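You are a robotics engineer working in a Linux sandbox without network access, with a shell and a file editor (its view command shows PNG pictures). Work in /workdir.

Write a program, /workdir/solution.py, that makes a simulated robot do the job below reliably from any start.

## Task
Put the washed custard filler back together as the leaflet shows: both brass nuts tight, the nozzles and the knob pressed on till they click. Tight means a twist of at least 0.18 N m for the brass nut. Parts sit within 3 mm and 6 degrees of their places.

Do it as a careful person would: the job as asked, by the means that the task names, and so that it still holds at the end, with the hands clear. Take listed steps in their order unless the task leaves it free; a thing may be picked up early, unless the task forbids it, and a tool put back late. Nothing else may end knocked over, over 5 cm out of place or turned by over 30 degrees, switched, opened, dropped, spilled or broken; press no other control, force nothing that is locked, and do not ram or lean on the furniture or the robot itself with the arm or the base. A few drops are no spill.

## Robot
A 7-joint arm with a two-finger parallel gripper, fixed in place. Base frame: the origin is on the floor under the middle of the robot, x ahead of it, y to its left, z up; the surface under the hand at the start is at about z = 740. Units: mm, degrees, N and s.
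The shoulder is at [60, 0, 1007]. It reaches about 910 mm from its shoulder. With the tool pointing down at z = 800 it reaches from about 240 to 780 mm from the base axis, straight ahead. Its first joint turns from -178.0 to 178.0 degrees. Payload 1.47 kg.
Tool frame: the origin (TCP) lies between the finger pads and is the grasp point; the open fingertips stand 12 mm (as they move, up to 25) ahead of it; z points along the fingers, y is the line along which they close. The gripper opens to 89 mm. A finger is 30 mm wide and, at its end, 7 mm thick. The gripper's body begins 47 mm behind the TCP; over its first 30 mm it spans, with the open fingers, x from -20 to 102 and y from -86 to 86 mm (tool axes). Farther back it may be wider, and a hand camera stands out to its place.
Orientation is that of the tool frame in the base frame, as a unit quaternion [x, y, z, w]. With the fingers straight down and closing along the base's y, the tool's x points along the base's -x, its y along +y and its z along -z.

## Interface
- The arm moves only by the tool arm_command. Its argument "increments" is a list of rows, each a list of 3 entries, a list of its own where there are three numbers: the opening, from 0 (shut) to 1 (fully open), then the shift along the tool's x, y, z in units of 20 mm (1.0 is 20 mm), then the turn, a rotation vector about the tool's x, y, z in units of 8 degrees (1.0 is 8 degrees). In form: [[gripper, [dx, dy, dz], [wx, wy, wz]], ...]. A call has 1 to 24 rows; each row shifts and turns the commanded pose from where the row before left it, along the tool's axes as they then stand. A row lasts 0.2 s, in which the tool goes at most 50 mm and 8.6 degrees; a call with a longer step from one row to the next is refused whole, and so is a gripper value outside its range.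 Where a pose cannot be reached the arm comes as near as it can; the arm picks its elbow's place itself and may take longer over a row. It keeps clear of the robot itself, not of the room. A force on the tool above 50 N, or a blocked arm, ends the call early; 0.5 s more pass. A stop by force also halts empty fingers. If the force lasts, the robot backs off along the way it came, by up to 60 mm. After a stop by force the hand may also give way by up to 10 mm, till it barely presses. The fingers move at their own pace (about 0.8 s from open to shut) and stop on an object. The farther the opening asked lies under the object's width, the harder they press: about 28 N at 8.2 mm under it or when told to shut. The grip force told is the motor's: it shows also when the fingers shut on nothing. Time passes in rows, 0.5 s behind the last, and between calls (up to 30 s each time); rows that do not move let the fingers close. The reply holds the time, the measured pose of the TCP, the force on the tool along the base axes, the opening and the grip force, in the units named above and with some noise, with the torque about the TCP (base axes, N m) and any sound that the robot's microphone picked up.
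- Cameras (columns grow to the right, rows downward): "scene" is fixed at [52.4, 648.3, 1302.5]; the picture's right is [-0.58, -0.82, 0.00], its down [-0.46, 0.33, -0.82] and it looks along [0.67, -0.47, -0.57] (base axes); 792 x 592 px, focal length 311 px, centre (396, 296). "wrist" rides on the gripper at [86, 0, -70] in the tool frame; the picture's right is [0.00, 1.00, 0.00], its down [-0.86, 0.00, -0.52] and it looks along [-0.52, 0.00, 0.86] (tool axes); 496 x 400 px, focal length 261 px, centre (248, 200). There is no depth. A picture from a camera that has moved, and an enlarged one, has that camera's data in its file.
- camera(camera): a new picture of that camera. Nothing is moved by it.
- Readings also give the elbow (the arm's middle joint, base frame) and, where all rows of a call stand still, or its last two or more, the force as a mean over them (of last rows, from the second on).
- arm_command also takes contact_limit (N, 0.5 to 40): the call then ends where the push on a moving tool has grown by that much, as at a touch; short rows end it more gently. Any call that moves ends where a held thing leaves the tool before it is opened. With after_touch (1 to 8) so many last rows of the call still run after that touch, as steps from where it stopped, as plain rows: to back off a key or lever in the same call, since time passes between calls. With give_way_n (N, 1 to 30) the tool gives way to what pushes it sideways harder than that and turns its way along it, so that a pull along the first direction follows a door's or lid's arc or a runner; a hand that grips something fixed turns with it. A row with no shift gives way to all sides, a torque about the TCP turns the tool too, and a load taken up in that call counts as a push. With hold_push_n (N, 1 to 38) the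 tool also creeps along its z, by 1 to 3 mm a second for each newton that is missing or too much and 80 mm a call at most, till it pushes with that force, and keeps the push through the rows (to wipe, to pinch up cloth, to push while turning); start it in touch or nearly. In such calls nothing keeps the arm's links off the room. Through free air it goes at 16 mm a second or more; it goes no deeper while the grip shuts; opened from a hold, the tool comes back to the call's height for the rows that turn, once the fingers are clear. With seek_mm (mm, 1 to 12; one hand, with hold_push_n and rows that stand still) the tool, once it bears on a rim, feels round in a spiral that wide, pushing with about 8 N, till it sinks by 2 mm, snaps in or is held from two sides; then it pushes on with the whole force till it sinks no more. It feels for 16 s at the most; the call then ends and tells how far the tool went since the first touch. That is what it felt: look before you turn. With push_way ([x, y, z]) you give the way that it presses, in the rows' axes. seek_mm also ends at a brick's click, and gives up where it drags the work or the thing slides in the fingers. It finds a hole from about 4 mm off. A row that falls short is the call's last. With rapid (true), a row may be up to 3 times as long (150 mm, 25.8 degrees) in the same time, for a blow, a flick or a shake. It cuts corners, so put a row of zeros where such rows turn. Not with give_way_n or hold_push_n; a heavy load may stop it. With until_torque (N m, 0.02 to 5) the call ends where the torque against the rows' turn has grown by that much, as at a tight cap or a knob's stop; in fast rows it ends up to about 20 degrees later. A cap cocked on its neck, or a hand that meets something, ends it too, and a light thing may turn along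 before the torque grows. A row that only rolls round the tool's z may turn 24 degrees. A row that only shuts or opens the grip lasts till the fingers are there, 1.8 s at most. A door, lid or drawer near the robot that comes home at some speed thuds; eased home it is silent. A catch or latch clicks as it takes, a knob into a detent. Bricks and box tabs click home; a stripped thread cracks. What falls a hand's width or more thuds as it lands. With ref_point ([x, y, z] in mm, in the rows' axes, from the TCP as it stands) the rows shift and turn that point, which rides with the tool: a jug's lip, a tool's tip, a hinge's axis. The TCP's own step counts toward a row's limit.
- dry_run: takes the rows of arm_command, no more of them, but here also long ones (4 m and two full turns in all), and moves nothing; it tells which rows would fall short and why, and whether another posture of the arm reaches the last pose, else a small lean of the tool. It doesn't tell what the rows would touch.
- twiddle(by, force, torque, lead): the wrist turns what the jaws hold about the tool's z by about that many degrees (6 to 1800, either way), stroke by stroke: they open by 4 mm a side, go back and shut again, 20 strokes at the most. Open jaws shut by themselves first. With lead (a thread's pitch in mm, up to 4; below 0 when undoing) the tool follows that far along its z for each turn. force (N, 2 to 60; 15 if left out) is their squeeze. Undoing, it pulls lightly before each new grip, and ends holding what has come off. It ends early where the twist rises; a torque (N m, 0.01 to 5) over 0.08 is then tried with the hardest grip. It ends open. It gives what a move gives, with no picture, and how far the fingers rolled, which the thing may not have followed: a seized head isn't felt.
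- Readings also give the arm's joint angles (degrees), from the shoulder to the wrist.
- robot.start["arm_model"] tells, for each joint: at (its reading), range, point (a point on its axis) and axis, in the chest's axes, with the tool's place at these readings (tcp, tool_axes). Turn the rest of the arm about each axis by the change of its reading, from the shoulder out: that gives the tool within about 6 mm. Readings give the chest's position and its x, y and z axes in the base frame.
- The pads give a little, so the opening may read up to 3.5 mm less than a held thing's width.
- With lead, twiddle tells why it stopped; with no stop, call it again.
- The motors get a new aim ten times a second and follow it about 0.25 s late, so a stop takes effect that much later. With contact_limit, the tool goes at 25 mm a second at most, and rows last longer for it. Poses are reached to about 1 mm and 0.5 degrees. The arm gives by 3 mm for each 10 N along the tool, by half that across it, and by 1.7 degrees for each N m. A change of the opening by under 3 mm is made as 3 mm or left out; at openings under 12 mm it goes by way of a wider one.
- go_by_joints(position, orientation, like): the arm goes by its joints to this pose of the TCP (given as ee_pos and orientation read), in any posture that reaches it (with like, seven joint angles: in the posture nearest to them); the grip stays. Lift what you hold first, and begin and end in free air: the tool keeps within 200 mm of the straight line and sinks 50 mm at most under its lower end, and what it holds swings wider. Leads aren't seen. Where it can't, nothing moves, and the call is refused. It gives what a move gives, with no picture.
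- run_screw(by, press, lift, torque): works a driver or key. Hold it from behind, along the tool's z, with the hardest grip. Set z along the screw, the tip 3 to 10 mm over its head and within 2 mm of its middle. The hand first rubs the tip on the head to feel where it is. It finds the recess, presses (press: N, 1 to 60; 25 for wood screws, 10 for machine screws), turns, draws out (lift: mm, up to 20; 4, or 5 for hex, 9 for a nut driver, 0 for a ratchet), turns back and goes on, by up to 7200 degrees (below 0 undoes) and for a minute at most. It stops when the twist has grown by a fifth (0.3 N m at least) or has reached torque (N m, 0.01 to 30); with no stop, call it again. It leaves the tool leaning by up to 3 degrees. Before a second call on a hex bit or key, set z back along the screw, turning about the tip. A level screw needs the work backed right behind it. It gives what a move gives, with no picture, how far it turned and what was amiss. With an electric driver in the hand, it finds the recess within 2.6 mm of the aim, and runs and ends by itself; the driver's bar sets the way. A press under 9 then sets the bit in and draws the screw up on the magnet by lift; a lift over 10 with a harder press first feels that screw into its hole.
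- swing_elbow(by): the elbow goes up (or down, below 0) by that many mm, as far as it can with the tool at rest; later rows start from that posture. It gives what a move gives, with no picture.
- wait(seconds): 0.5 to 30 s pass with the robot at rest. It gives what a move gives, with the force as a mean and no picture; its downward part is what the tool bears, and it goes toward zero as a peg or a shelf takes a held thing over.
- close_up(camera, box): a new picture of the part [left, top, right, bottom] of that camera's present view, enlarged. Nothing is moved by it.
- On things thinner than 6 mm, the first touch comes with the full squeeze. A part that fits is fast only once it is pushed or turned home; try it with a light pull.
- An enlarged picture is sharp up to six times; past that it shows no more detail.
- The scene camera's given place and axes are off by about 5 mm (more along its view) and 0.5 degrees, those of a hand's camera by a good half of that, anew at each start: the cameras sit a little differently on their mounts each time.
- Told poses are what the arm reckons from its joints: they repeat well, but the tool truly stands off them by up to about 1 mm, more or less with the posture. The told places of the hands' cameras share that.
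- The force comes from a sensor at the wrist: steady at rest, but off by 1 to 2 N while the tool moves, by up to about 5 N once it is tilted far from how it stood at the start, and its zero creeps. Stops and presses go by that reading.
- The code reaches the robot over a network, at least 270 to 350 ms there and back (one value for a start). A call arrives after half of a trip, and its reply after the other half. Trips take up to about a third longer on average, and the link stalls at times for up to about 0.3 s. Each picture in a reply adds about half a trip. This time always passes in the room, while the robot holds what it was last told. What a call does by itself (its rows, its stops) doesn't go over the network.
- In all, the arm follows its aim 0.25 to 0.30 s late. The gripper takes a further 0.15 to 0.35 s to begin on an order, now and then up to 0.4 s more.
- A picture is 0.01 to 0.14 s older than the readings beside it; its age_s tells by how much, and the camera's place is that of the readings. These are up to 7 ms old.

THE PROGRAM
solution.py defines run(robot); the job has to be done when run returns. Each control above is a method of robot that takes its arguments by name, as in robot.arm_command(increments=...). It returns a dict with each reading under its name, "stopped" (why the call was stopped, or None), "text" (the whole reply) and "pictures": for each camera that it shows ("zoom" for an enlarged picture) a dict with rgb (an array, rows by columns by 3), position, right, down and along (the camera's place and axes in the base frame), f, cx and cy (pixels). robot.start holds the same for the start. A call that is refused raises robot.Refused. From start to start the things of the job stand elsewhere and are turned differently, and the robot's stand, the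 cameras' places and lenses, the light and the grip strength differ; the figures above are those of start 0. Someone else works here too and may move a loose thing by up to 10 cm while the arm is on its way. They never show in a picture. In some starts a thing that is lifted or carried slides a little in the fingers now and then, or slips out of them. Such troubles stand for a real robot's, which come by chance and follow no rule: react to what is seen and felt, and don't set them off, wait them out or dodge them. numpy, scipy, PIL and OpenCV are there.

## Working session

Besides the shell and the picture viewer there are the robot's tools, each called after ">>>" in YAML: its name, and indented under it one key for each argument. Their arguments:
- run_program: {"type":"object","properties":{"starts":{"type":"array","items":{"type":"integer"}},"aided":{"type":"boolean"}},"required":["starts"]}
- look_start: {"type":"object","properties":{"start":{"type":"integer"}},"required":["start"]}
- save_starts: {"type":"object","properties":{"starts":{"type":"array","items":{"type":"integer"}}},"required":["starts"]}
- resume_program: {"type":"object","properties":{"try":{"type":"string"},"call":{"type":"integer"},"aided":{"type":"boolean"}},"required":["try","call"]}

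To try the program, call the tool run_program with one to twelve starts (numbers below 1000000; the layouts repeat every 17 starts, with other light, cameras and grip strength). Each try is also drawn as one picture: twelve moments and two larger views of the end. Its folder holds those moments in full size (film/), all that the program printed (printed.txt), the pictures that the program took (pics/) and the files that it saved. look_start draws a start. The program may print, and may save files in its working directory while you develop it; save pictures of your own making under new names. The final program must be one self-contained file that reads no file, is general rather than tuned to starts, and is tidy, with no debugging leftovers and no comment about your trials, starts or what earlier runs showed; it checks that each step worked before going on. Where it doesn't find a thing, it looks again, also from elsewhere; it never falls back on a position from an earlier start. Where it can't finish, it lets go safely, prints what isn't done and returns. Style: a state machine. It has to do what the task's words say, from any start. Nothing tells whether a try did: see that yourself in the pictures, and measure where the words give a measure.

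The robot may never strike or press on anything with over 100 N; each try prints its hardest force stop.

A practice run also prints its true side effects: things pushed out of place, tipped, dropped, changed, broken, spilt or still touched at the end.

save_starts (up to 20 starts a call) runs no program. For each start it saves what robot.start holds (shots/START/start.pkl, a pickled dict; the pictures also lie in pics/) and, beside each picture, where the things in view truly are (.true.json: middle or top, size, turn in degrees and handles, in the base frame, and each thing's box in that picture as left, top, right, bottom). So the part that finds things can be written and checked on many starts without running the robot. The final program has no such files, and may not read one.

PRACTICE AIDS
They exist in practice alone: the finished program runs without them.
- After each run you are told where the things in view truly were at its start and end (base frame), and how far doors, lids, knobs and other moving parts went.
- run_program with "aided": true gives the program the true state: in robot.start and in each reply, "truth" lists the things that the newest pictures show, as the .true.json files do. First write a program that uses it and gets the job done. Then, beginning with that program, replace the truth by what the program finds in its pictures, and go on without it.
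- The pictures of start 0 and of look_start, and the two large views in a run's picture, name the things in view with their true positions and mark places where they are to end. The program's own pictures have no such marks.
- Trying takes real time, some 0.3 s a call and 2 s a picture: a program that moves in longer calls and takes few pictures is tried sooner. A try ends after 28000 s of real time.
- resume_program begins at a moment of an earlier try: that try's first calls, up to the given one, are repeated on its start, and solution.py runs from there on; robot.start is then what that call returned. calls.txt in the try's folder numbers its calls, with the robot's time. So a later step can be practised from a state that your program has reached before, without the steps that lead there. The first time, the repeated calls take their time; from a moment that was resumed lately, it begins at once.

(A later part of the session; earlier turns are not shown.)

```bash
cd /workdir && tail -14 src/90_machine.py && cat src/50_search.py
```

```text
        if self.setbacks == MOST_SETBACKS + 1:
            print("Not done:", ", ".join(step.kind.name for step in self.steps))
        if self.holding() and not self.engaged(self.arm.pose @ self.hold):
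            self.put_down()
        elif self.thing and self.grip:
            self.let_go()
            self.withdraw()


def run(robot):
    job = Job(robot)
    state = job.sweep
    while state:
        state = job.advance(state)
# ---------------------------------------------------------------- finding things

def grain(tone, noise, blur=0.1):
    """The direction of the edges in an image as doubled angles, of length near 1 where they stand out."""
    dx, dy = (cv2.Sobel(tone, cv2.CV_32F, *order) / 8 for order in ((1, 0), (0, 1)))
    xx, xy, yy = (cv2.GaussianBlur(np.einsum("ijk,ijk->ij", a, b), (0, 0), blur)
                  for a, b in ((dx, dx), (dx, dy), (dy, dy)))
    return np.stack([xx - yy, 2 * xy]) / (xx + yy + noise ** 2)


def peaks(scores, keep, apart):
    """The rows and the columns of the highest scores that lie so many cells apart."""
    scores, found = scores.copy(), []
    for _ in range(keep):
        row, column = np.unravel_index(scores.argmax(), scores.shape)
        scores[max(0, row - apart):row + apart, max(0, column - apart):column + apart] = -np.inf
        found.append((row, column))
    return tuple(np.transpose(found))


def lattice(reach, step):
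    """Level offsets within a circle."""
    axis = np.arange(-(reach // step), reach // step + 1) * step
    offsets = np.stack(np.meshgrid(axis, axis, [0.0]), axis=-1).reshape(-1, 3)
    return offsets[length(offsets) <= reach]


def rummage(view, kind, poses, offsets):
    """Each pose at the offset where it best matches a view, with the best first."""
    field = np.dstack([*grain(view.tone, 4.0, 1.0), view.colour(kind.colour)]) * view.open_area()[..., None]
    found = []
    for pose in poses:
        trace = Trace(view, kind.shape, pose, whole=True)
        trace.edges = spaced(trace.edges, 66)
        trace.place(pose)
        u, v = trace.across.T
        edges = sample(field, view.project_shifted(trace.points, offsets))
        inner = carry(pose, trace.edges[::3, 0] - 1.2 * (trace.edges[::3, 2] + trace.edges[::3, 3]))
        scores = np.mean(edges[..., 0] * (u * u - v * v) + edges[..., 1] * 2 * u * v, axis=1)
        scores += 0.3 * sample(field, view.project_shifted(inner, offsets))[..., 2].mean(axis=1)
        found.append((scores.max(), shift(*offsets[scores.argmax()]) @ pose))
    return [pose for _, pose in sorted(found, key=lambda hit: -hit[0])]


def spaced(rows, count):
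    return rows[np.int32(fractions(count, 1) * len(rows))]


def sphere(count):
    """Directions spread evenly all round."""
    z, angle = 1 - 2 * fractions(count, 1), np.pi * (3 - np.sqrt(5)) * np.arange(count)
    return with_z(np.sqrt(1 - z * z)[:, None] * np.stack([np.cos(angle), np.sin(angle)], axis=1), z)


def jitter(turns, rotvecs):
    return Rotation.from_rotvec(rotvecs).as_matrix() @ turns


SIDES = sphere(120)


@functools.cache
def portraits(shape):
    """What a shape shows to each of the SIDES, and how rich in edges that is.

    A portrait has 64 contour points, 64 points a step along the contour, 32 just inside and 32 just outside."""
    points, counts = [], []
    for side in SIDES:
        edges, silhouette = shape.contours(shape.middle + 350 * side)
        lines, rim = spaced(edges, 64), edges[silhouette]
        out = unit(np.cross(rim[:, 1], side))
        out *= 2.5 * np.sign(np.sum(out * (rim[:, 2] + rim[:, 3]), axis=1))[:, None]
        bare = ~shape.hides(rim[:, 0] + out - 2 * shape.radius * side, 1e4 * side)
        rim, out = spaced(rim[bare, 0], 32), spaced(out[bare], 32)
        points.append(np.vstack([lines[:, 0], lines[:, 0] + lines[:, 1], rim - out, rim + out]))
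        counts.append(len(edges))
    return np.float32(points - shape.middle), np.sqrt(counts / np.mean(counts))


class Swarm:
    """Searches a few views for a thing in any pose: many random poses are rated, and the best ones climb uphill."""

    def __init__(self, views, kind, floor, others, random):
        self.views, self.kind, self.floor, self.random = views, kind, floor, random
        self.hull = kind.shape.skin[np.unique(np.argmax(SIDES @ kind.shape.skin.T, axis=1))] - kind.shape.middle
        self.fields = []
        for view in views:
            fresh = view.open_area()
            colour = view.colour(kind.colour) * (fresh + view.open_area(others)) / 2
            for shape, pose in others:
                for pixel in view.project(carry(pose, Trace(view, shape, pose).edges[:, 0])):
                    cv2.circle(fresh, np.int32(pixel + 0.5).tolist(), 2, 0.3, -1)
            edges = grain(view.tone, 2.5, 1.0) * fresh
            self.fields.append(np.dstack([*edges, colour, colour + 2 * np.hypot(*edges) ** 2]))

    def blurred(self, blur):
        """The fields blurred by so many mm, with the edges kept about as strong."""
        widths = [blur * view.focal / (view.eye[2] - TABLE) for view in self.views]
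        return [cv2.GaussianBlur(field, (0, 0), width) * np.float32([max(1, width / 1.6)] * 2 + [1, 1])
                for field, width in zip(self.fields, widths)]

    def rate(self, places, turns, fields):
        scores, (points, richness) = np.zeros(len(places)), portraits(self.kind.shape)
        for view, field in zip(self.views, fields):
            sides = np.argmax(((view.eye - places)[:, None] @ turns)[:, 0] @ SIDES.T, axis=1)
            local = points[sides] @ np.float32(turns.transpose(0, 2, 1) @ view.pose[:3, :3])
            local += np.float32(carry(inverse(view.pose), places))[:, None]
            pixels = np.float32(view.centre) + local[..., :2] * (view.focal / np.maximum(local[..., 2:], 1))
            u, v = np.moveaxis(pixels[:, 64:128] - pixels[:, :64], 2, 0)
            edges, colours = sample(field, pixels[:, :64]), sample(field, pixels[:, 128:])[..., 2]
            normals = np.stack([v * v - u * u, -2 * u * v]) / (u * u + v * v + 1e-4)
            agreement = edges[..., 0] * normals[0] + edges[..., 1] * normals[1]
            one_way = np.hypot(*np.mean(agreement * normals, axis=2))
            scores += (agreement.mean(axis=1) - 0.7 * one_way) * richness[sides]
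            scores += 0.3 * colours[:, :32].mean(axis=1) - 0.15 * colours[:, 32:].mean(axis=1)
        return scores / len(self.views) - np.maximum(self.least_heights(turns) - places[:, 2] - 2, 0) / 30

    def least_heights(self, turns):
        return self.floor - (np.float32(turns[:, 2]) @ np.float32(self.hull.T)).min(axis=1)

    def scatter(self, room, count=100000):
        """Random poses near the points of `room` that show edges or the colour; half of them lie about level."""
        random, room = self.random, room[:len(room) // 50 * 50]
        hints = [sample(field, view.project(room).reshape(50, -1, 2))[..., 3].ravel() + 1e-3
                 for view, field in zip(self.views, self.blurred(self.kind.shape.radius / 3))]
        odds = np.prod(hints, axis=0, dtype=float) ** (3 / len(hints))
        places = random.choice(room, count, p=odds / odds.sum()) + random.normal(0, 3, (count, 3))
        turns = Rotation.from_quat(random.normal(size=(count, 4))).as_matrix()
        level = np.array([(turn(z=yaw) @ rest)[:3, :3] for rest in self.kind.rests for yaw in range(0, 360, 3)])
        turns[::2] = jitter(random.choice(level, count // 2), random.normal(0, 0.2, (count // 2, 3)))
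        places[:, 2] = np.maximum(places[:, 2], self.least_heights(turns))
        return places, turns

    def search(self, room):
        """The likeliest poses with the middle near a point of `room`, as (score, pose) with the best first."""
        shape, blur = self.kind.shape, 1 + self.kind.shape.radius / 12
        (places, turns), fields = self.scatter(room), self.blurred(blur)
        scores = np.hstack([self.rate(*batch, fields) for batch in zip(np.split(places, 80), np.split(turns, 80))])
        for keep, share in ((1000, 1), (600, 0.8), (400, 0.6), (200, 0.45), (100, 0.3), (50, 0.2), (25, 0.15)):
            order = np.argsort(-scores)
            niches = np.round(np.hstack([places / (10 + shape.radius / 3), 2 * turns[:, :, 2]]))[order]
            best = order[np.sort(np.unique(niches, axis=0, return_index=True)[1])[:keep]]
            places, turns, fields = places[best], turns[best], self.blurred(share * blur)
            strides = (share * blur + 0.3) * np.tile(np.linspace(0, 1.4, 12), len(best))[:, None]
            for _ in range(4):
                places = places.repeat(12, axis=0) + self.random.normal(0, strides * (1, 1, 1.5))
                turns = jitter(turns.repeat(12, axis=0), self.random.normal(0, strides * (2, 2, 1) / shape.radius))
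                scores = self.rate(places, turns, fields)
                best = scores.reshape(-1, 12).argmax(axis=1) + 12 * np.arange(len(best))
                places, turns, scores = places[best], turns[best], scores[best]
        poses = np.tile(np.eye(4), (len(places), 1, 1))
        poses[:, :3, :3], poses[:, :3, 3] = turns, places - turns @ shape.middle
        return [(scores[i], poses[i]) for i in np.argsort(-scores)[:10]]


def dark_spots(view):
    """How much each pixel looks like the middle of a small dark hole (0 to 1)."""
    shade = cv2.GaussianBlur(np.log(view.rgb.mean(axis=2) + 8), (0, 0), 2.2)
    xx, xy, yy = (cv2.Sobel(shade, cv2.CV_32F, *order) for order in ((2, 0), (1, 1), (0, 2)))
    hollow = np.maximum((xx + yy) / 2 - 1.2 * np.hypot((xx - yy) / 2, xy), 0) * view.open_area()
    return hollow / (hollow + 0.04)


def find_by_holes(views, others):
    """Matches for the wear plate, as (score, pose), by its four holes: they show even where it mirrors the table."""
    spots = [dark_spots(view) for view in views]
    rays = [with_z(np.transpose(peaks(spot, 70, 5)[::-1]) - view.centre, view.focal) @ view.pose[:3, :3].T
            for view, spot in zip(views, spots)]
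    a, b, baseline = unit(rays[0])[:, None], unit(rays[1]), views[1].eye - views[0].eye
    normal = np.cross(a, b)
    points = views[0].eye + a * (np.sum(np.cross(baseline, b) * normal, axis=2) / length(normal) ** 2)[..., None]
    points = points[(np.abs(unit(normal) @ baseline) < 2.5) & (np.abs(points[..., 2] - TABLE - 75) < 85)]
    for shape, pose in others:
        points = points[shape.distance(carry(inverse(pose), points)) > 0]
    first, last = points[np.array(np.nonzero(np.triu(np.abs(length(points[:, None] - points) - 116) < 5)))]
    found = []
    for middle, along in zip((first + last) / 2, unit(last - first)):
        holes = middle + np.outer((-58, -17, 17, 58), along)[:, None] + lattice(1.5, 1.5)
        shows = [sample(spot, view.project(holes)).max(axis=1) for view, spot in zip(views, spots)]
        found.append((0.8 * np.sort(np.ravel(shows))[:3].mean(), shift(*middle) @ swing((1, 0, 0), along)))
    rolls = [turn(x=roll) @ shift(z=-4) for roll in range(0, 180, 6)]
    return [(score, rummage(views[0], WEAR_PLATE, row @ rolls, lattice(2, 2))[0])
            for score, row in sorted(found, key=lambda hit: -hit[0])[:2] if score > 0.25]


class Template:
    """What a resting thing shows from above at the level that has most of its outline."""

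    def __init__(self, kind, rest, cell):
        edges, _ = kind.shape.contours(carry(inverse(rest), 3000 * UP))
        points = carry(rest, edges[:, 0])
        heights = np.unique(np.round(points[:, 2]))
        crowd = [np.sum(np.abs(points[:, 2] - h) < 3) * (1 + h / 100) for h in heights]
        self.level = heights[np.argmax(crowd)]
        near = np.abs(points[:, 2] - self.level) < 8
        self.points, self.cell = points[near, :2], cell
        tangents = edges[near, 1] @ rest[:3, :3].T
        self.normals = np.arctan2(tangents[:, 1], tangents[:, 0]) + np.pi / 2
        self.half = int(length(self.points).max() / cell) + 5
        axis = np.arange(-self.half, self.half + 1) * cell
        grid = np.stack(np.meshgrid(axis, axis, self.level + np.array([-18, -4, -0.5])), axis=-1)
        inside = (kind.shape.distance(carry(inverse(rest), grid)).min(axis=2) < 0).astype(np.float32)
        around = cv2.dilate(inside, cv2.getStructuringElement(cv2.MORPH_ELLIPSE, (7, 7))) - inside
        self.area = inside / inside.sum() - around / around.sum()

    def kernels(self, yaw):
        spin = cv2.getRotationMatrix2D((self.half, self.half), -yaw, 1)
        columns, rows = np.round(self.points @ spin[:, :2].T / self.cell).astype(int).T + self.half
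        kernels = np.zeros((3, *self.area.shape), np.float32)
        for kernel, wave in zip(kernels, (np.cos, np.sin)):
            np.add.at(kernel, (rows, columns), wave(2 * (self.normals + np.radians(yaw))) / len(rows))
        kernels[2] = cv2.warpAffine(self.area, spin, self.area.shape)
        return kernels


class Mosaic:
    """Views merged into bird's-eye maps of edge direction and colour, in which outlines are searched."""

    def __init__(self, views, frame, half_sizes, cell=2.0, blockers=()):
        self.views, self.frame, self.cell, self.half_sizes = views, frame, cell, np.array(half_sizes)
        x, y = np.meshgrid(*(np.arange(-half, half + 1, cell) for half in half_sizes))
        self.grid = carry(frame, np.stack([x, y, 0 * x], axis=-1))
        self.areas = [view.open_area(blockers) for view in views]
        self.tones = [cv2.GaussianBlur(v.tone, (0, 0), 0.3 * cell * v.focal / (v.eye[2] - TABLE)) for v in views]

    def maps(self, height, colour):
        points = self.grid * (1, 1, 0) + height * UP
        total, weights = np.zeros((3, *points.shape[:2]), np.float32), 1e-6
        for view, area, tone in zip(self.views, self.areas, self.tones):
            pixels = view.project(points).astype(np.float32)
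            weight = (sample(area, pixels) > 0.99) * ((view.eye[2] - height) / length(points - view.eye)) ** 6
            total += weight * np.stack([*grain(sample(tone, pixels), 7.0), sample(view.colour(colour), pixels)])
            weights = weights + weight
        return (total / weights).astype(np.float32)

    def vacant(self, bodies, border):
        """1 outside the footprints of the bodies and inside a border (mm)."""
        mask = np.uint8(np.all(np.abs(carry(inverse(self.frame), self.grid)[..., :2]) < self.half_sizes - border, axis=2))
        for shape, pose in bodies:
            cells = (carry(inverse(self.frame) @ pose, shape.skin)[:, :2] + self.half_sizes) / self.cell
            cv2.fillConvexPoly(mask, cv2.convexHull(cells.astype(np.int32)), 0)
        return cv2.erode(mask, np.ones((5, 5)))

    def search(self, kind, floor=TABLE, taken=(), border=0, yaws=None):
        """The likeliest poses of a kind of thing lying at a height, as (score, pose) with the best first."""
        found = []
        for rest in kind.rests:
            template = Template(kind, rest, self.cell)
            maps = self.maps(floor + template.level, kind.colour)
            best, best_yaw = np.full(maps.shape[1:], -1, np.float32), np.zeros(maps.shape[1:])
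            for yaw in yaws or kind.yaws(rest, min(10, np.degrees(2.0 / template.half))):
                score = sum(cv2.filter2D(m, -1, k, borderType=cv2.BORDER_CONSTANT)
                            for m, k in zip(maps, template.kernels(yaw))) / 2
                best_yaw[score > best] = yaw
                best = np.maximum(best, score)
            best *= self.vacant(taken, border)
            for row, column in zip(*peaks(best, 6, 7)):
                yaw = heading(self.frame[:3, 0]) + best_yaw[row, column]
                found.append((float(best[row, column]), shift(*self.grid[row, column, :2], floor) @ turn(z=yaw) @ rest))
        return sorted(found, key=lambda hit: -hit[0])
```

```bash
cd /workdir && cat src/80_plan.py; cat dev/env.py
```

```text
# ---------------------------------------------------------------- planning

NO_PLAN = np.inf, None, None


def lowest(tool, opening, load=None):
    """The height of the lowest point of the hand and what it holds. The hand's body is given 6 mm more room."""
    bodies = fingers(tool, opening) + knuckles(tool, opening) + ([(load[0], tool @ load[1])] if load else [])
    return min(bottom(PALM, tool) - 6, *[carry(pose, shape.skin)[:, 2].min() for shape, pose in bodies])


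def clearance(tool, opening, obstacles, enough=30.0, load=None):
    """The room (mm) round the hand and what it holds."""
    depth = lowest(tool, opening, load) - TABLE
    room = enough if depth > 0 else min(depth, enough)
    for body in ((PALM, tool), (WRIST, shift(*wrist(tool)))):
        room = gap(body, obstacles, room + 6) - 6
    for body in fingers(tool, opening) + knuckles(tool, opening) + ([(load[0], tool @ load[1])] if load else []):
        room = gap(body, obstacles, room)
    return room


def awkwardness(tool):
    """What a tool pose costs the arm: by its stretch, its roll and its lean."""
    _, radius, _, lean_x, lean_y, roll = to_polar(tool)
    reach = stretch(tool)
    if not SHORTEST_STRETCH < reach < LONGEST_STRETCH or radius < 200 or np.hypot(lean_x, lean_y) > 65:
        return np.inf
    return (max(0, reach - 605, 210 - reach) / 10 + (roll / 130) ** 2 + max(0, abs(roll) - 150) / 20
            + abs(lean_x) / 60 + max(0, lean_y) / 40)


def tightness(tools, opening, obstacles, least=0.8):
    """What the nearness of other things costs on a way in."""
    room = 10.0
    for tool in tools:
        room = clearance(tool, opening, obstacles, room)
        if room < least:
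            return np.inf
    return 6 / max(room, 0.5) - 0.6


def raised(tool, height):
    return within_reach(shift(z=height) @ tool)


def in_the_clear(tool, opening, obstacles, load=None):
    """The pose raised until there is ample room round the hand."""
    while tool[2, 3] < TABLE + 400 and clearance(tool, opening, obstacles, 50, load) < 50:
        tool = raised(tool, 20)
    return tool


def elbow_room(arm, obstacles, load=None):
    """A pose near by at which the upper arm stands upright, so that the arm can change its posture freely."""
    bearing, _, height, *attitude = to_polar(arm.pose)
    polar = [bearing, 500, height + 60, *attitude] if load else [bearing, 500, TABLE + 350, 0, 0, 0]
    return in_the_clear(within_reach(from_polar(polar)), arm.width, obstacles, load)


def way_in(tool, kind):
    """The poses by which the hand comes to a grip on a kind of part: over it, just before it, and at it."""
    before = tool @ shift(z=-kind.stand_off)
    return [raised(before, 55), before, tool]


def cheapest(plans):
    return min(plans, key=lambda plan: plan[0], default=NO_PLAN)


def plan_put(world, thing, grip, goals, limit=np.inf):
    """The cheapest of the goals at which a thing in this grip can be let go, as (cost, grip, goal)."""
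    for cost, goal in sorted(((awkwardness(goal @ grip.tool), goal) for goal in goals), key=lambda put: put[0]):
        if cost >= limit:
            break
        tool = goal @ grip.tool
        tools = [raised(tool, 2), raised(goal @ shift(z=30) @ grip.tool, 5), *way_in(tool, thing.kind)[:2]]
        squeeze = tightness(tools, grip.opening, world.obstacles(thing), grip.least_room)
        if squeeze < np.inf:
            return cost + squeeze / 4, grip, goal
    return NO_PLAN


def usable_grips(world, thing, holds, ignored=()):
    """The grips by which a thing can be taken from where it lies, as (cost, grip) with the cheapest first."""
    picks, obstacles = [], world.obstacles(thing, *ignored)
    for grip in holds:
        tool = thing.pose @ grip.tool
        cost = grip.cost + awkwardness(tool)
        if cost < np.inf:
            picks.append((cost + tightness(way_in(tool, thing.kind)[::-1], grip.opening, obstacles), grip))
    return sorted((pick for pick in picks if pick[0] < np.inf), key=lambda pick: pick[0])


def plan_transfer(world, thing, picks, goals):
    """The cheapest of the picks that serves to bring a thing to one of the goals, as (cost, grip, goal)."""
    best = NO_PLAN
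    for cost, grip in picks:
        if cost < best[0]:
            more, _, goal = plan_put(world, thing, grip, goals, best[0] - cost)
            best = cheapest([best, (cost + more, grip, goal)])
    return best


def plan_direct(world, thing, picks, goals):
    return plan_transfer(world, thing, [(cost, grip) for cost, grip in picks if grip.carries], goals)


def plan_detour(world, thing, picks, goals=(), blocked=()):
    """A transfer to a place on the table.

    From there the thing can go on to one of the `goals`, or the hand gets at one of the `blocked` things."""
    kind, lying, plans = thing.kind, thing.pose, []
    level = kind.levelled(lying)
    for place in world.vacancies(thing):
        for yaw in range(0, 360, 30):
            thing.pose = shift(*place) @ turn(z=yaw) @ level
            if gap(thing.body, world.obstacles(thing) + world.supports) > 12:
                cost, grip, rest = plan_transfer(world, thing, picks, [thing.pose])
                if goals and cost < cheapest(plans)[0]:
                    handy = [hold for hold in kind.grips if stretch(thing.pose @ hold.tool) < LONGEST_STRETCH - 25]
                    cost += plan_direct(world, thing, usable_grips(world, thing, handy), goals)[0]
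                if blocked and cost < cheapest(plans)[0]:
                    cost += min(cheapest(usable_grips(world, other, other.kind.grips))[0] for other in blocked)
                plans.append((cost + length(rotvec(thing.pose @ inverse(lying))) / 300, grip, rest))
        thing.pose = lying
        if cheapest(plans)[0] < np.inf:
            return cheapest(plans)
    return NO_PLAN


def plan_righting(world, thing, picks):
    """A transfer that turns a tumbled thing as near to upright as the hand can, and ends just above the table."""
    kind, shape, options = thing.kind, thing.kind.shape, []
    tools = [turn(*lean) @ turn(x=180) for lean in lattice(60, 10)]
    ups = np.array([tool[2, :3] for tool in tools])
    hand_depths = functools.cache(lambda opening: np.array([lowest(tool, opening) for tool in tools]))
    for cost, grip in picks:
        tilts = np.degrees(np.arccos(np.clip(ups @ grip.hold[:3, :3] @ kind.ups.T, -1, 1).max(axis=1)))
        falls = np.maximum((ups @ carry(grip.hold, shape.skin).T).min(axis=1) - hand_depths(grip.opening) + 4, 0)
        costs = cost + (tilts / 20) ** 2 + falls / 3
        best = costs.argmin()
        options.append((costs[best], grip, shift(z=falls[best]) @ grounded(shape, tools[best] @ grip.hold)))
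    places, obstacles = world.vacancies(thing), world.obstacles(thing) + world.supports
    for cost, grip, pose in sorted(options, key=lambda option: option[0])[:12]:
        for place in places:
            rests = [shift(*place) @ turn(z=yaw) @ pose for yaw in range(0, 360, 30)]
            rests = [rest for rest in rests if gap((shape, rest), obstacles) > 20]
            rest = plan_put(world, thing, grip.shut(grip.hold), rests)[2]
            if rest is not None:
                return cost, grip, rest
    return NO_PLAN


def plan_clearing(world, thing, untried):
    """A transfer that takes a neighbour out of the fingers' way, and that neighbour."""
    others = world.neighbours(thing)
    for count, other in enumerate(others[:3], 1):
        if usable_grips(world, thing, untried(thing.kind.grips), others[:count]):
            picks = usable_grips(world, other, untried(other.kind.grips))
            return *plan_detour(world, other, picks, blocked=[thing]), other
    return *NO_PLAN, thing


def plan_drag(world, thing):
    """A stroke in which the shut fingertips slide a hemmed-in thing to a roomier place, as (cost, touch, where to)."""
    shape, skin, obstacles = thing.kind.shape, thing.skin, world.obstacles(thing) + world.supports
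    cramped, border, strokes = gap(thing.body, obstacles, 45), min(50, world.inset(thing.middle) - 3), []
    for way in with_z(arc(1, steps=24), 0):
        for distance in range(10, 161, 10):
            rest = shift(*distance * way) @ thing.pose
            room = gap((shape, rest), obstacles, 45)
            if room < min(cramped, 2) - 2 or world.inset(thing.middle + distance * way) < border:
                break
            strokes += [(distance / 8 - room, rest)] * bool(room > cramped + 4)
    frames = [inverse(thing.pose) @ shift(*top) @ turn(z=yaw) @ turn(x=180)
              for top in spaced(skin[skin[:, 2] > skin[:, 2].max() - 2], 7) for yaw in range(0, 360, 20)]
    touches = [Grip(frame @ shift(14 * np.sign(lean)), 0, 0, lean, cost=length(frame[:3, 3] - shape.middle) / 10,
                    gape=0, carries=False) for frame in frames for lean in (0, 25, -25)]
    picks = usable_grips(world, thing, touches)
    for _, rest in sorted(strokes, key=lambda stroke: stroke[0])[:40]:
        for cost, touch in picks[:40]:
            tools = straight(thing.pose @ touch.tool, rest @ touch.tool, 12) + way_in(rest @ touch.tool, thing.kind)
            if awkwardness(tools[-1]) + tightness(tools, 0, obstacles) < np.inf:
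                return cost, touch, rest
    return NO_PLAN


def plan_pick(world, thing, goals, failed):
    """Plans as (cost, grip, where to, what is taken), from the plainest on.

    They take a thing straight to a goal or by a detour, make room for the fingers, right it, or slide it free."""
    def untried(holds):
        return [grip for grip in holds if grip not in failed]

    picks = usable_grips(world, thing, untried(thing.kind.grips))
    yield *plan_direct(world, thing, picks, goals), thing
    yield (*plan_detour(world, thing, picks, goals), thing) if picks else plan_clearing(world, thing, untried)
    for cost, grip in usable_grips(world, thing, untried(thing.kind.pinches)):
        if clearance(thing.pose @ grip.tool, grip.opening - 3, [thing.body]) > 0:
            picks.append((cost, grip))
    yield *plan_righting(world, thing, picks), thing
    yield *plan_drag(world, thing), thing


def plan_route(arm, goal, obstacles, load=None):
    """Poses that take the hand up, round the robot's axis and down to a goal. A load is carried as low as it can be."""
    start, end = to_polar(arm.aim), to_polar(goal)
    start[5] = wrap(start[5] + arm.joints[6]) - arm.joints[6]
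    stages = [start, np.append(start[:3] + 0.3 * (end - start)[:3], end[3:]), end] if load else [start, end]
    opening = max(arm.width, arm.opening)
    ends = [(tool, clearance(tool, opening, obstacles, 28, load)) for tool in (arm.pose, goal)]
    floor = min(TABLE + 25, *[lowest(tool, opening, load) for tool, _ in ends]) - 3

    def lack(tool, wanted):
        wanted = min(wanted, *[room - 3 + 0.25 * length((tool - at)[:3, 3]) for at, room in ends])
        return max(wanted - clearance(tool, opening, obstacles, wanted, load), floor - lowest(tool, opening, load))

    def leg(a, b):
        return subdivide(lambda share: within_reach(from_polar(a + share * (b - a)))) if np.abs(a - b).max() > 0.1 else []

    def sunk(tool):
        while tool[2, 3] > min(start[2], end[2]) + 6 and lack(shift(z=-10) @ tool, 15) < 1:
            tool = shift(z=-10) @ tool
        return tool[2, 3]

    def under_way(tool):
        return all(rows_needed(shift(z=(at - tool)[2, 3]) @ tool, at) > 0.4 for at, _ in ends)

    routes = []
    for rise, radius in ((0, 900), (25, 900), (50, 900), (90, 900), (40, 480), (140, 900), (130, 480), (260, 420)):
        vias = [np.array([p[0], min(p[1], radius), max(start[2], end[2]) + rise, *p[3:]]) for p in stages]
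        route = [tool for a, b in zip([start, *vias], [*vias, end]) for tool in leg(a, b)]
        routes.append((max([0] + [lack(tool, 25) for tool in route]) + len(routes), route))
        if cheapest(routes)[0] < len(routes):
            break
    route = cheapest(routes)[1]
    across = list(filter(under_way, route))
    if not load or not across:
        return route
    heights = np.array([start[2], *map(sunk, across), end[2]])
    heights = np.minimum(np.maximum.accumulate(heights), np.maximum.accumulate(heights[::-1])[::-1])
    low = stairs([shift(z=height - tool[2, 3]) @ tool for height, tool in zip(heights, [arm.aim, *across, goal])])
    return low if all(lack(tool, 8) < 2 for tool in low) else route


def stairs(tools):
    """Poses that join the given ones, climbing before going on and going on before coming down."""
    poses = []
    for a, b in zip(tools, tools[1:]):
        climb = b[2, 3] - a[2, 3]
        corners = [shift(z=climb - 10) @ a] if climb > 15 else [shift(z=-climb - 10) @ b] if climb < -15 else []
        for near, far in zip([a, *corners], [*corners, b]):
            poses += straight(near, far, 47)
    return poses

import glob,pickle,json,sys,time
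sys.path.insert(0,'/workdir')
for f in sorted(glob.glob('/workdir/src/*.py')): exec(compile(open(f).read(),f,'exec'))
DEV={}
exec(compile(open('/workdir/dev/hook.py').read(),'hook','exec'))
from PIL import Image
from tile import tile
np.set_printoptions(precision=2,suppress=True,linewidth=200)
exec(open('/workdir/dev/data.py').read())
def mkview(d,corr=np.eye(4)): return View(d,corr,fingers(d['pose'],d['w']) if 'pose' in d else ())
def draw(view,shape,pose,sc=2,others=(),gamma=0.7,im=None):
    if im is None: im=cv2.resize((255*(view.rgb/255)**gamma).astype('u1'),None,fx=sc,fy=sc,interpolation=cv2.INTER_CUBIC)
    else: im=np.array(im)
    t=Trace(view,shape,pose,others)
    if len(t.edges):
        t.scan(pose,1); g,w=t.match(pose,0.4)
        for p,k in zip(t.pixels,w): cv2.circle(im,tuple(np.round(((p+.5)*sc-.5)*16).astype(int).tolist()),14,(0,255,0) if k>0.4 else (255,0,255),-1,cv2.LINE_AA,4)
    return Image.fromarray(im)
def rundir(r): return sorted(glob.glob(f'/workdir/runs/{r}*'))[0]
def job_at(r,c): return load_job(sorted(glob.glob(f'{rundir(r)}/s/{c}*.pkl'))[0])
def world_of(s):
    d=_U(open(f'/workdir/dev/w/{s}.pkl','rb')).load(); W=World.__new__(World)
    W.table,W.leaflet,W.floor=d['table'],(LEAFLET_BOARD,d['leaflet']),TABLE
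    W.random=np.random.default_rng(0); W.things=[Thing(*t) for t in d['things']]; W.supports=[(SUPPORT,t.pose) for t in W.things if t.kind in PLATES]
    return W
def birdseye(views,W,h=752,cell=1.25,half=(560,300)):
    x,y=np.meshgrid(np.arange(-half[0],half[0],cell),np.arange(half[1],-half[1],-cell)); P=carry(W.table,np.stack([x,y,0*x],-1)); P[...,2]=h
    tot=0;ws=1e-9
    for v in views:
        px=v.project(P); w=(sample(v.open_area(),px)>0.99)*((v.eye[2]-h)/length(P-v.eye))**60+0.
        tot=tot+w[...,None]*sample(v.rgb,px); ws=ws+w
    ws=ws-1e-9+1e-300
    im=(255*(tot/ws[...,None]/255)**0.7).astype('u1').copy()
    for t in W.things:
        p=carry(inverse(W.table)@t.pose,t.kind.shape.skin); c=np.stack([(p[:,0]+half[0])/cell,(half[1]-p[:,1])/cell],1)
        cv2.polylines(im,[cv2.convexHull(c.astype(np.int32))],True,(0,255,0),1)
    r=carry(inverse(W.table),SHOULDER); cv2.putText(im,f'robot {r[0]:.0f} {r[1]:.0f}',(5,15),0,0.5,(255,255,0))
    return Image.fromarray(im)
```

```bash
cd /workdir && cat src/30_parts.py
```

```text
# ---------------------------------------------------------------- the hand

def fingertip(opening):
    """How far the fingertips stand ahead of the TCP; the linkage swings them forward as it shuts."""
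    return np.sqrt(55.0 ** 2 - (opening / 2 - 8.94) ** 2) - 29.74


def rod(radius, z0, z1, chamfer=0.0):
    top = [(radius, z1 - chamfer), (radius - chamfer, z1)] if chamfer else [(radius, z1)]
    return [(0, z0), (radius, z0), *top, (0, z1)]


def pebble(radius, z0, z1, fillet):
    return np.vstack([[(0, z0)], arc(fillet, radius - fillet, z0 + fillet, -90, 0, 5),
                      arc(fillet, radius - fillet, z1 - fillet, 0, 90, 5), [(0, z1)]])


def block(x0, x1, y0, y1, z0, z1, spacing=8.0):
    return Prism(rectangle(x0, x1, y0, y1), z0, z1, spacing=spacing)


def side_view(outline, half_width):
    """A prism from an outline in the y-z plane."""
    return Moved(Prism(outline, -half_width, half_width, spacing=8), turn(z=90) @ turn(x=90))


FINGER = Shape(block(-15, 15, 0, 7, -22, 0, 4), block(-16, 16, 0, 13, -45, -18, 5),
               side_view([(0, -45), (5, -53), (24, -68), (33, -61), (18, -40)], 17))
KNUCKLE = Shape(side_view([(-6, -6), (44, 4), (51, 13), (41, 45), (30, 45)], 9))
PALM = Shape(block(-20, 20, -46, 46, -80, -47), block(-29, 29, -52, 52, -115, -80),
             block(-38, 38, -48, 48, -150, -115), block(-60, -30, -20, 20, -150, -92),
             block(72, 114, -17, 17, -100, -62), block(38, 72, -10, 10, -140, -95),
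             Turned(rod(48, -220, -150), spacing=12), Turned(rod(55, -300, -220), spacing=12))
WRIST = Shape(Turned(pebble(62, -58, 58, 45), spacing=12))


def fingers(tool, opening):
    return [(FINGER, tool @ turn(z=side) @ shift(0, opening / 2, fingertip(opening))) for side in (0, 180)]


def knuckles(tool, opening):
    angle = 40.2 - np.degrees(np.arcsin((opening / 2 - 8.94) / 55))
    return [(KNUCKLE, tool @ turn(z=side) @ shift(0, 35, -91) @ turn(x=angle)) for side in (0, 180)]


class Grip:
    """A way to hold a part: `tool` is the tool's pose in the part's frame, `hold` the part's in the tool's once shut.

    The pads pinch at the origin of `frame`, closing along its y, and reach `depth` mm past it along its z.
    The hand may `lean` in the pads' plane, or `cant` out of it if the part rolls round to meet them.
    Unless it `carries`, the grip only serves to shift a part on the table."""

    def __init__(self, frame, width, depth, lean=0.0, cant=0.0, cost=0.0, gape=14.0, carries=True):
        past = (depth - 15 * abs(np.sin(np.radians(lean)))) / np.cos(np.radians(lean))
        offset = turn(y=lean) @ shift(z=past - fingertip(width))
        self.tool, self.hold = frame @ turn(x=cant) @ offset, inverse(frame @ offset)
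        self.frame, self.carries, self.lift, self.least_room = frame, carries, 40.0 if carries else 6.0, 0.8
        self.width, self.opening, self.cost = width, width + gape, cost + abs(lean) / 20 + abs(cant) / 4

    def pivoted(self, rotation):
        """A turn about the place of the pinch, in the part's frame."""
        return self.frame @ rotation @ inverse(self.frame)

    def shut(self, hold):
        """This grip with the part at a given pose in the fingers."""
        grip = copy.copy(self)
        grip.tool, grip.hold, grip.least_room = inverse(hold), hold, -1.0
        return grip


def grips(height, width, depth, yaws, leans=(0,), radius=0.0, **options):
    """Grips from above, at `radius` from the part's axis, with the camera on either side."""
    return [Grip(turn(z=yaw) @ shift(0, radius, height) @ turn(z=side) @ turn(x=180), width, depth, lean, **options)
            for yaw in yaws for side in ((0, 180) if radius else (0,)) for lean in leans]


def side_grips(height, width, depth, spins, leans=(0,), rolls=(0, 180), **options):
    """Grips on a part that lies on its side; at a roll of 90 the pads close along its axis."""
    return [Grip(turn(z=spin) @ shift(z=height) @ turn(y=90) @ turn(z=roll), width, depth, lean, **options)
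            for spin in spins for roll in rolls for lean in leans]


def edge_grips(radius, thickness, yaws, slides=(0,)):
    """Makeshift grips across the thickness of a flat part whose edge stands up."""
    return [Grip(turn(z=yaw) @ shift(radius, slide, thickness / 2) @ turn(y=-90) @ turn(z=roll), thickness, 6, cant=cant,
                 cost=4 + abs(slide) / 20, gape=10 + abs(cant) / 2.5, carries=False)
            for yaw in yaws for slide in slides for roll in (90, 270) for cant in (0, 20, -20, 35, -35)]


def slant_grips(width, thickness):
    """Makeshift grips across the width of a plate that has one long edge on the table."""
    return [Grip(turn(z=yaw) @ shift(slide, 0, thickness / 2) @ turn(x=180 + slant), width * cos + thickness * abs(sin),
                 (width * abs(sin) + thickness * cos) / 2 - short, cost=3 + short + abs(slide) / 20, gape=10, carries=False)
            for slant in range(-40, 41, 2) for cos, sin in [turn(z=slant)[:2, 0]]
            for yaw in (0, 180) for slide in (0, -30, 30) for short in (1, thickness / 2)]


# ---------------------------------------------------------------- the things on the table

class Kind:
    """A sort of thing: its shape and colour, the poses in which it can lie, and how it may be held.

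    It looks the same after every `period` degrees about its z (0: it is round).
    If it is `two_sided`, it also looks the same upside down, at least from afar."""

    def __init__(self, name, shape, colour, period, holds=(), makeshifts=(), rests=(np.eye(4),), count=1,
                 two_sided=False, stand_off=25.0):
        self.name, self.shape, self.colour, self.period, self.stand_off = name, shape, colour, period, stand_off
        self.grips, self.makeshifts, self.count, self.two_sided = list(holds), list(makeshifts), count, two_sided
        self.rests = [grounded(shape, rest) for rest in rests]
        self.spins = [turn(z=angle) for angle in np.arange(0, 360, period or 15)]
        self.ups = np.array([(rest @ spin)[2, :3] for rest in rests for spin in self.spins])

    def yaws(self, pose, step):
        """The turns about the vertical that make the thing look different from how it lies."""
        return np.arange(0, (self.period or 1) if abs(pose[2, 2]) > 0.99 else 360, step)

    def overturned(self, pose):
        return pose @ about(self.shape.middle, turn(y=180))

    def face_up(self, pose):
        return self.overturned(pose) if self.two_sided and pose[2, 2] < -0.3 else pose

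    def levelled(self, pose):
        """The way of lying on the table that is nearest to a pose, at the origin."""
        return grounded(self.shape, pose @ swing(self.ups[np.argmax(self.ups @ pose[2, :3])], pose[2, :3]))

    def pinches(self):
        """Makeshift grips for a part that has tumbled: from all round each line of closing, also with the pads' corners."""
        lines = {grip.frame.tobytes(): grip for grip in self.grips}.values()
        slides = (0, -0.5 * self.shape.radius, 0.5 * self.shape.radius) if self.period >= 180 else (0,)
        return [Grip(line.frame @ shift(slide) @ turn(y=pitch) @ shift(aside), line.width, depth, gape=10, carries=False,
                     cost=6 - depth / 2 + abs(slide) / 20 + abs(aside) / 9)
                for line in lines for slide in slides for pitch in ALL_ROUND
                for aside, depth in ((0, 7), (0, 2.5), (9, 4.5), (-9, 4.5))] + self.makeshifts


def bottom(shape, pose):
    return float(carry(pose, shape.edges[:, 0])[:, 2].min())


def grounded(shape, pose):
    """The pose shifted so that the body stands on the origin."""
    return shift(*-carry(pose, shape.middle)[:2], -bottom(shape, pose)) @ pose


def pump_plate(thickness, *holes):
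    return Prism(rectangle(-73, 73, -29, 29, 8), 0, thickness, [arc(4.6, 58), arc(4.6, -58), *holes])


def pump_chamber(radius):
    waist = np.degrees(np.arccos(17 / radius))
    return np.vstack([arc(radius, 17, 0, waist - 180, 180 - waist, 40)[:-1],
                      arc(radius, -17, 0, waist, 360 - waist, 40)[:-1]])


def lobes():
    return arc(1, steps=120) * (16 + 4.5 * np.cos(4 * np.radians(np.arange(0, 360, 3))))[:, None]


ALL_ROUND = range(0, 360, 15)
FLATS = range(0, 360, 45)
LEANS = (0, 12, -12, 22, -22, 32, -32, 42, -42)

TABLE_TOP = Kind("table", Shape(Turned(rod(2, 0, 1), core=(498, 273), spacing=8)), "wood", 180)
LEAFLET = Kind("leaflet", Shape(block(-212, 212, -6, 6, 0, 8, 4)), "light", 180)
LEAFLET_BOARD = Shape(side_view([(-12, 0), (190, 0), (190, 280), (150, 280)], 215))
WALL = Shape(block(-600, 600, 275, 335, 0, 800, 200))
SUPPORT = Shape(block(-90, 90, -55, 55, -15, 5))
STAND = Kind("hopper stand", Shape(Turned([(0, 0), (40, 0), (40, 5), (22, 5), (22, 19), (18, 19), (18, 5), (0, 5)])),
             "grey", 0)
BASE = Kind("filler base", Shape(
    Turned(pebble(3, 5, 80, 3), (0, 30), (82, 62), 3), block(-72, 28, 50, 86, 78, 80.1, 1.5),
    Turned(rod(4, 80, 138, 1), (-58, 0)), Turned(rod(4, 80, 138, 1), (58, 0)), Turned(rod(3, 80, 91, 0.6), (55, 68)),
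    Prism(arc(6.2, -17, 0, 45, 405, 4), 80, 106), Prism(arc(6.2, 17, 0, steps=4), 80, 106),
    Prism(rectangle(-61.6, 61.6, -104.6, -35), 11, 17, [rectangle(-56.2, 56.2, -101.1, -42.8)], 4),
    block(-61, 61, -104, -35, 5, 11, 30), block(-40, 40, 0, 60, 0, 5, 30)), "light", 360)

KNOB = Kind("dose knob", Shape(Turned([(0, 11), (3.2, 11), (3.2, 0), *pebble(15, 0, 18, 1.2)[1:]], spacing=1)),
            "red", 0, grips(10, 30, 7, ALL_ROUND, LEANS[:5]), two_sided=True)
TRAY = Kind("drip tray", Shape(Turned(np.vstack([[(0, 0)], arc(2.5, 4.5, 2.5, -90, 0, 5), arc(1, 6, 19, 0, 180, 9),
                                                 arc(2, 3, 4.4, 0, -90, 5), [(0, 2.4)]]), core=(48, 21))), "dark", 180,
            grips(14, 3, 6, (0, 180), LEANS[:3], radius=26.5, gape=17)
            + grips(10, 56, 3, (0, 180), cost=6, gape=10, carries=False),
            edge_grips(24, 20, (90, 270), (0, -30, 30)), two_sided=True)
WEAR_PLATE = Kind("wear plate", Shape(pump_plate(6, arc(7, 17), arc(7, -17))), "light", 180,
                  grips(3, 58, 3.5, (0, 180)) + grips(3, 58, 2, (0, 180), LEANS[:3], cost=1),
                  slant_grips(58, 6) + edge_grips(22, 6, (90, 270), (0, -40, 40)), two_sided=True)
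ROTOR = Kind("lobe rotor", Shape(Prism(lobes(), 0, 22, [rectangle(-5, 5, -5, 5)], 1.2)), "light", 90,
             grips(14, 32, 8, (45, 135, 225, 315), LEANS[:5]), count=2, two_sided=True)
HOUSING = Kind("pump housing", Shape(pump_plate(24, pump_chamber(22.2)), *[
    Moved(Turned(rod(5, 0, 13, 1), spacing=1), shift(x, -29, 12) @ turn(x=90)) for x in (-30, 30)]), "blue", 360,
    grips(14, 58, 9, (0, 180), LEANS[:5]), edge_grips(20, 24, (90, 270), (0, -40, 40)), two_sided=True)
GASKET = Kind("pump gasket", Shape(pump_plate(4, pump_chamber(22.2))), "red", 180,
              grips(2, 58, 4, (0, 180)) + grips(2, 58, 1.2, (0, 180), LEANS[:3], cost=1),
              slant_grips(58, 4) + edge_grips(22, 4, (90, 270), (0, -40, 40)), two_sided=True)
COVER = Kind("pump cover", Shape(pump_plate(8, arc(12)),
                                 Turned([(17, 7), (22, 7), (22, 24), (18.5, 24), (17, 22.5)])), "dark", 180,
             grips(16, 44, 6.5, ALL_ROUND, LEANS[:5]) + grips(4, 58, 3, (0, 180), cost=6, carries=False),
             edge_grips(22, 8, (90, 270), (-42, 42)))
NUT = Kind("brass nut", Shape(Prism(arc(12.9, steps=12), 0, 14, [arc(4.7, steps=12)], 1)), "brass", 30,
           grips(8, 25, 5.5, range(15, 360, 30), LEANS[:5]), count=2, two_sided=True)
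NOZZLE = Kind("filling nozzle", Shape(Prism(arc(9.55, 0, 0, 22.5, 382.5, 8), 0, 17.7, [arc(5.4, steps=16)], 1.2),
                                      Turned([(0, 17.7), (8.8, 17.7), (4, 28.5), (2.9, 72), (0, 72)], spacing=1.2)),
              "light", 45,
              side_grips(18, 17.6, 6.5, FLATS, (0, 5, -5, 15, -15))
              + [grip for cant, depth in ((12, 4.5), (-12, 4.5), (18, 2.6), (-18, 2.6))
                 for grip in side_grips(18, 17.6, depth, FLATS, (5, -5), cant=cant, gape=10)]
              + side_grips(48, 7.5, 5, FLATS, (5, -5), cost=5, gape=10, carries=False)
              + side_grips(36, 72, 1.2, FLATS, rolls=(90, 270), cost=6, gape=10, carries=False),
              rests=[turn(x=96)], count=2)
HOPPER = Kind("hopper", Shape(Turned([(13, 0), (16, 0), (16, 20), (52, 50), (52, 120), (49, 120), (49, 51.5),
                                      (13, 21.5)])), "steel", 0,
              grips(108, 6.5, 12, ALL_ROUND, LEANS, radius=48.7, gape=20)
              + side_grips(2, 32, 9, ALL_ROUND, cost=6, carries=False),
              rests=[np.eye(4), turn(x=90)], stand_off=46)
FOLLOWER = Kind("follower plate", Shape(Turned([(0, 0), (47.5, 0), (47.5, 5), (4.6, 5), (4.6, 43), (0, 43)]),
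                                        Turned(pebble(11, 42, 58, 2))), "blue", 0,
                grips(50, 22, 12, ALL_ROUND, LEANS), edge_grips(41, 5, ALL_ROUND))
LID = Kind("hopper lid", Shape(Turned([(0, 0), (47.5, 0), (47.5, 6), (54, 6), (54, 10), (7, 10), (7, 19), (0, 19)]),
                               Turned(pebble(13, 18, 34, 3))), "dark", 0,
           grips(26, 26, 11, ALL_ROUND, LEANS), edge_grips(44, 10, ALL_ROUND))
PARTS = (HOUSING, GASKET, FOLLOWER, WEAR_PLATE, LID, COVER, TRAY, KNOB, HOPPER, ROTOR, NUT, NOZZLE)


class Step:
    """A part's seat in the frame of the thing that takes it.

    The part meets that thing `lead_in` mm before it is home. It slides on until `firm` mm are left,
    for which it is pressed, screwed or, where the fingertips land first, let go."""

    def __init__(self, kind, host, seat, lead_in, firm=0):
        self.kind, self.host, self.seat, self.lead_in, self.firm = kind, host, seat, lead_in, firm


STEPS = (
    Step(KNOB, BASE, shift(55, 68, 80.5), 10, 1),
    Step(TRAY, BASE, shift(0, -72, 11), 6),
    Step(WEAR_PLATE, BASE, shift(z=80), 58, 1),
    Step(ROTOR, BASE, shift(-17, 0, 86), 20),
    Step(ROTOR, BASE, shift(17, 0, 86) @ turn(z=45), 20),
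    Step(HOUSING, BASE, shift(z=86), 52),
    Step(GASKET, BASE, shift(z=110), 28, 2),
    Step(COVER, BASE, shift(z=114), 24),
    Step(NUT, BASE, shift(-58, 0, 122), 16, 7),
    Step(NUT, BASE, shift(58, 0, 122), 16, 7),
    Step(NOZZLE, HOUSING, shift(-30, -29, 12) @ turn(x=90), 13, 5),
    Step(NOZZLE, HOUSING, shift(30, -29, 12) @ turn(x=90), 13, 5),
    Step(HOPPER, COVER, shift(z=8), 16),
    Step(FOLLOWER, HOPPER, shift(z=50.5), 70),
    Step(LID, HOPPER, shift(z=114), 6),
)
```

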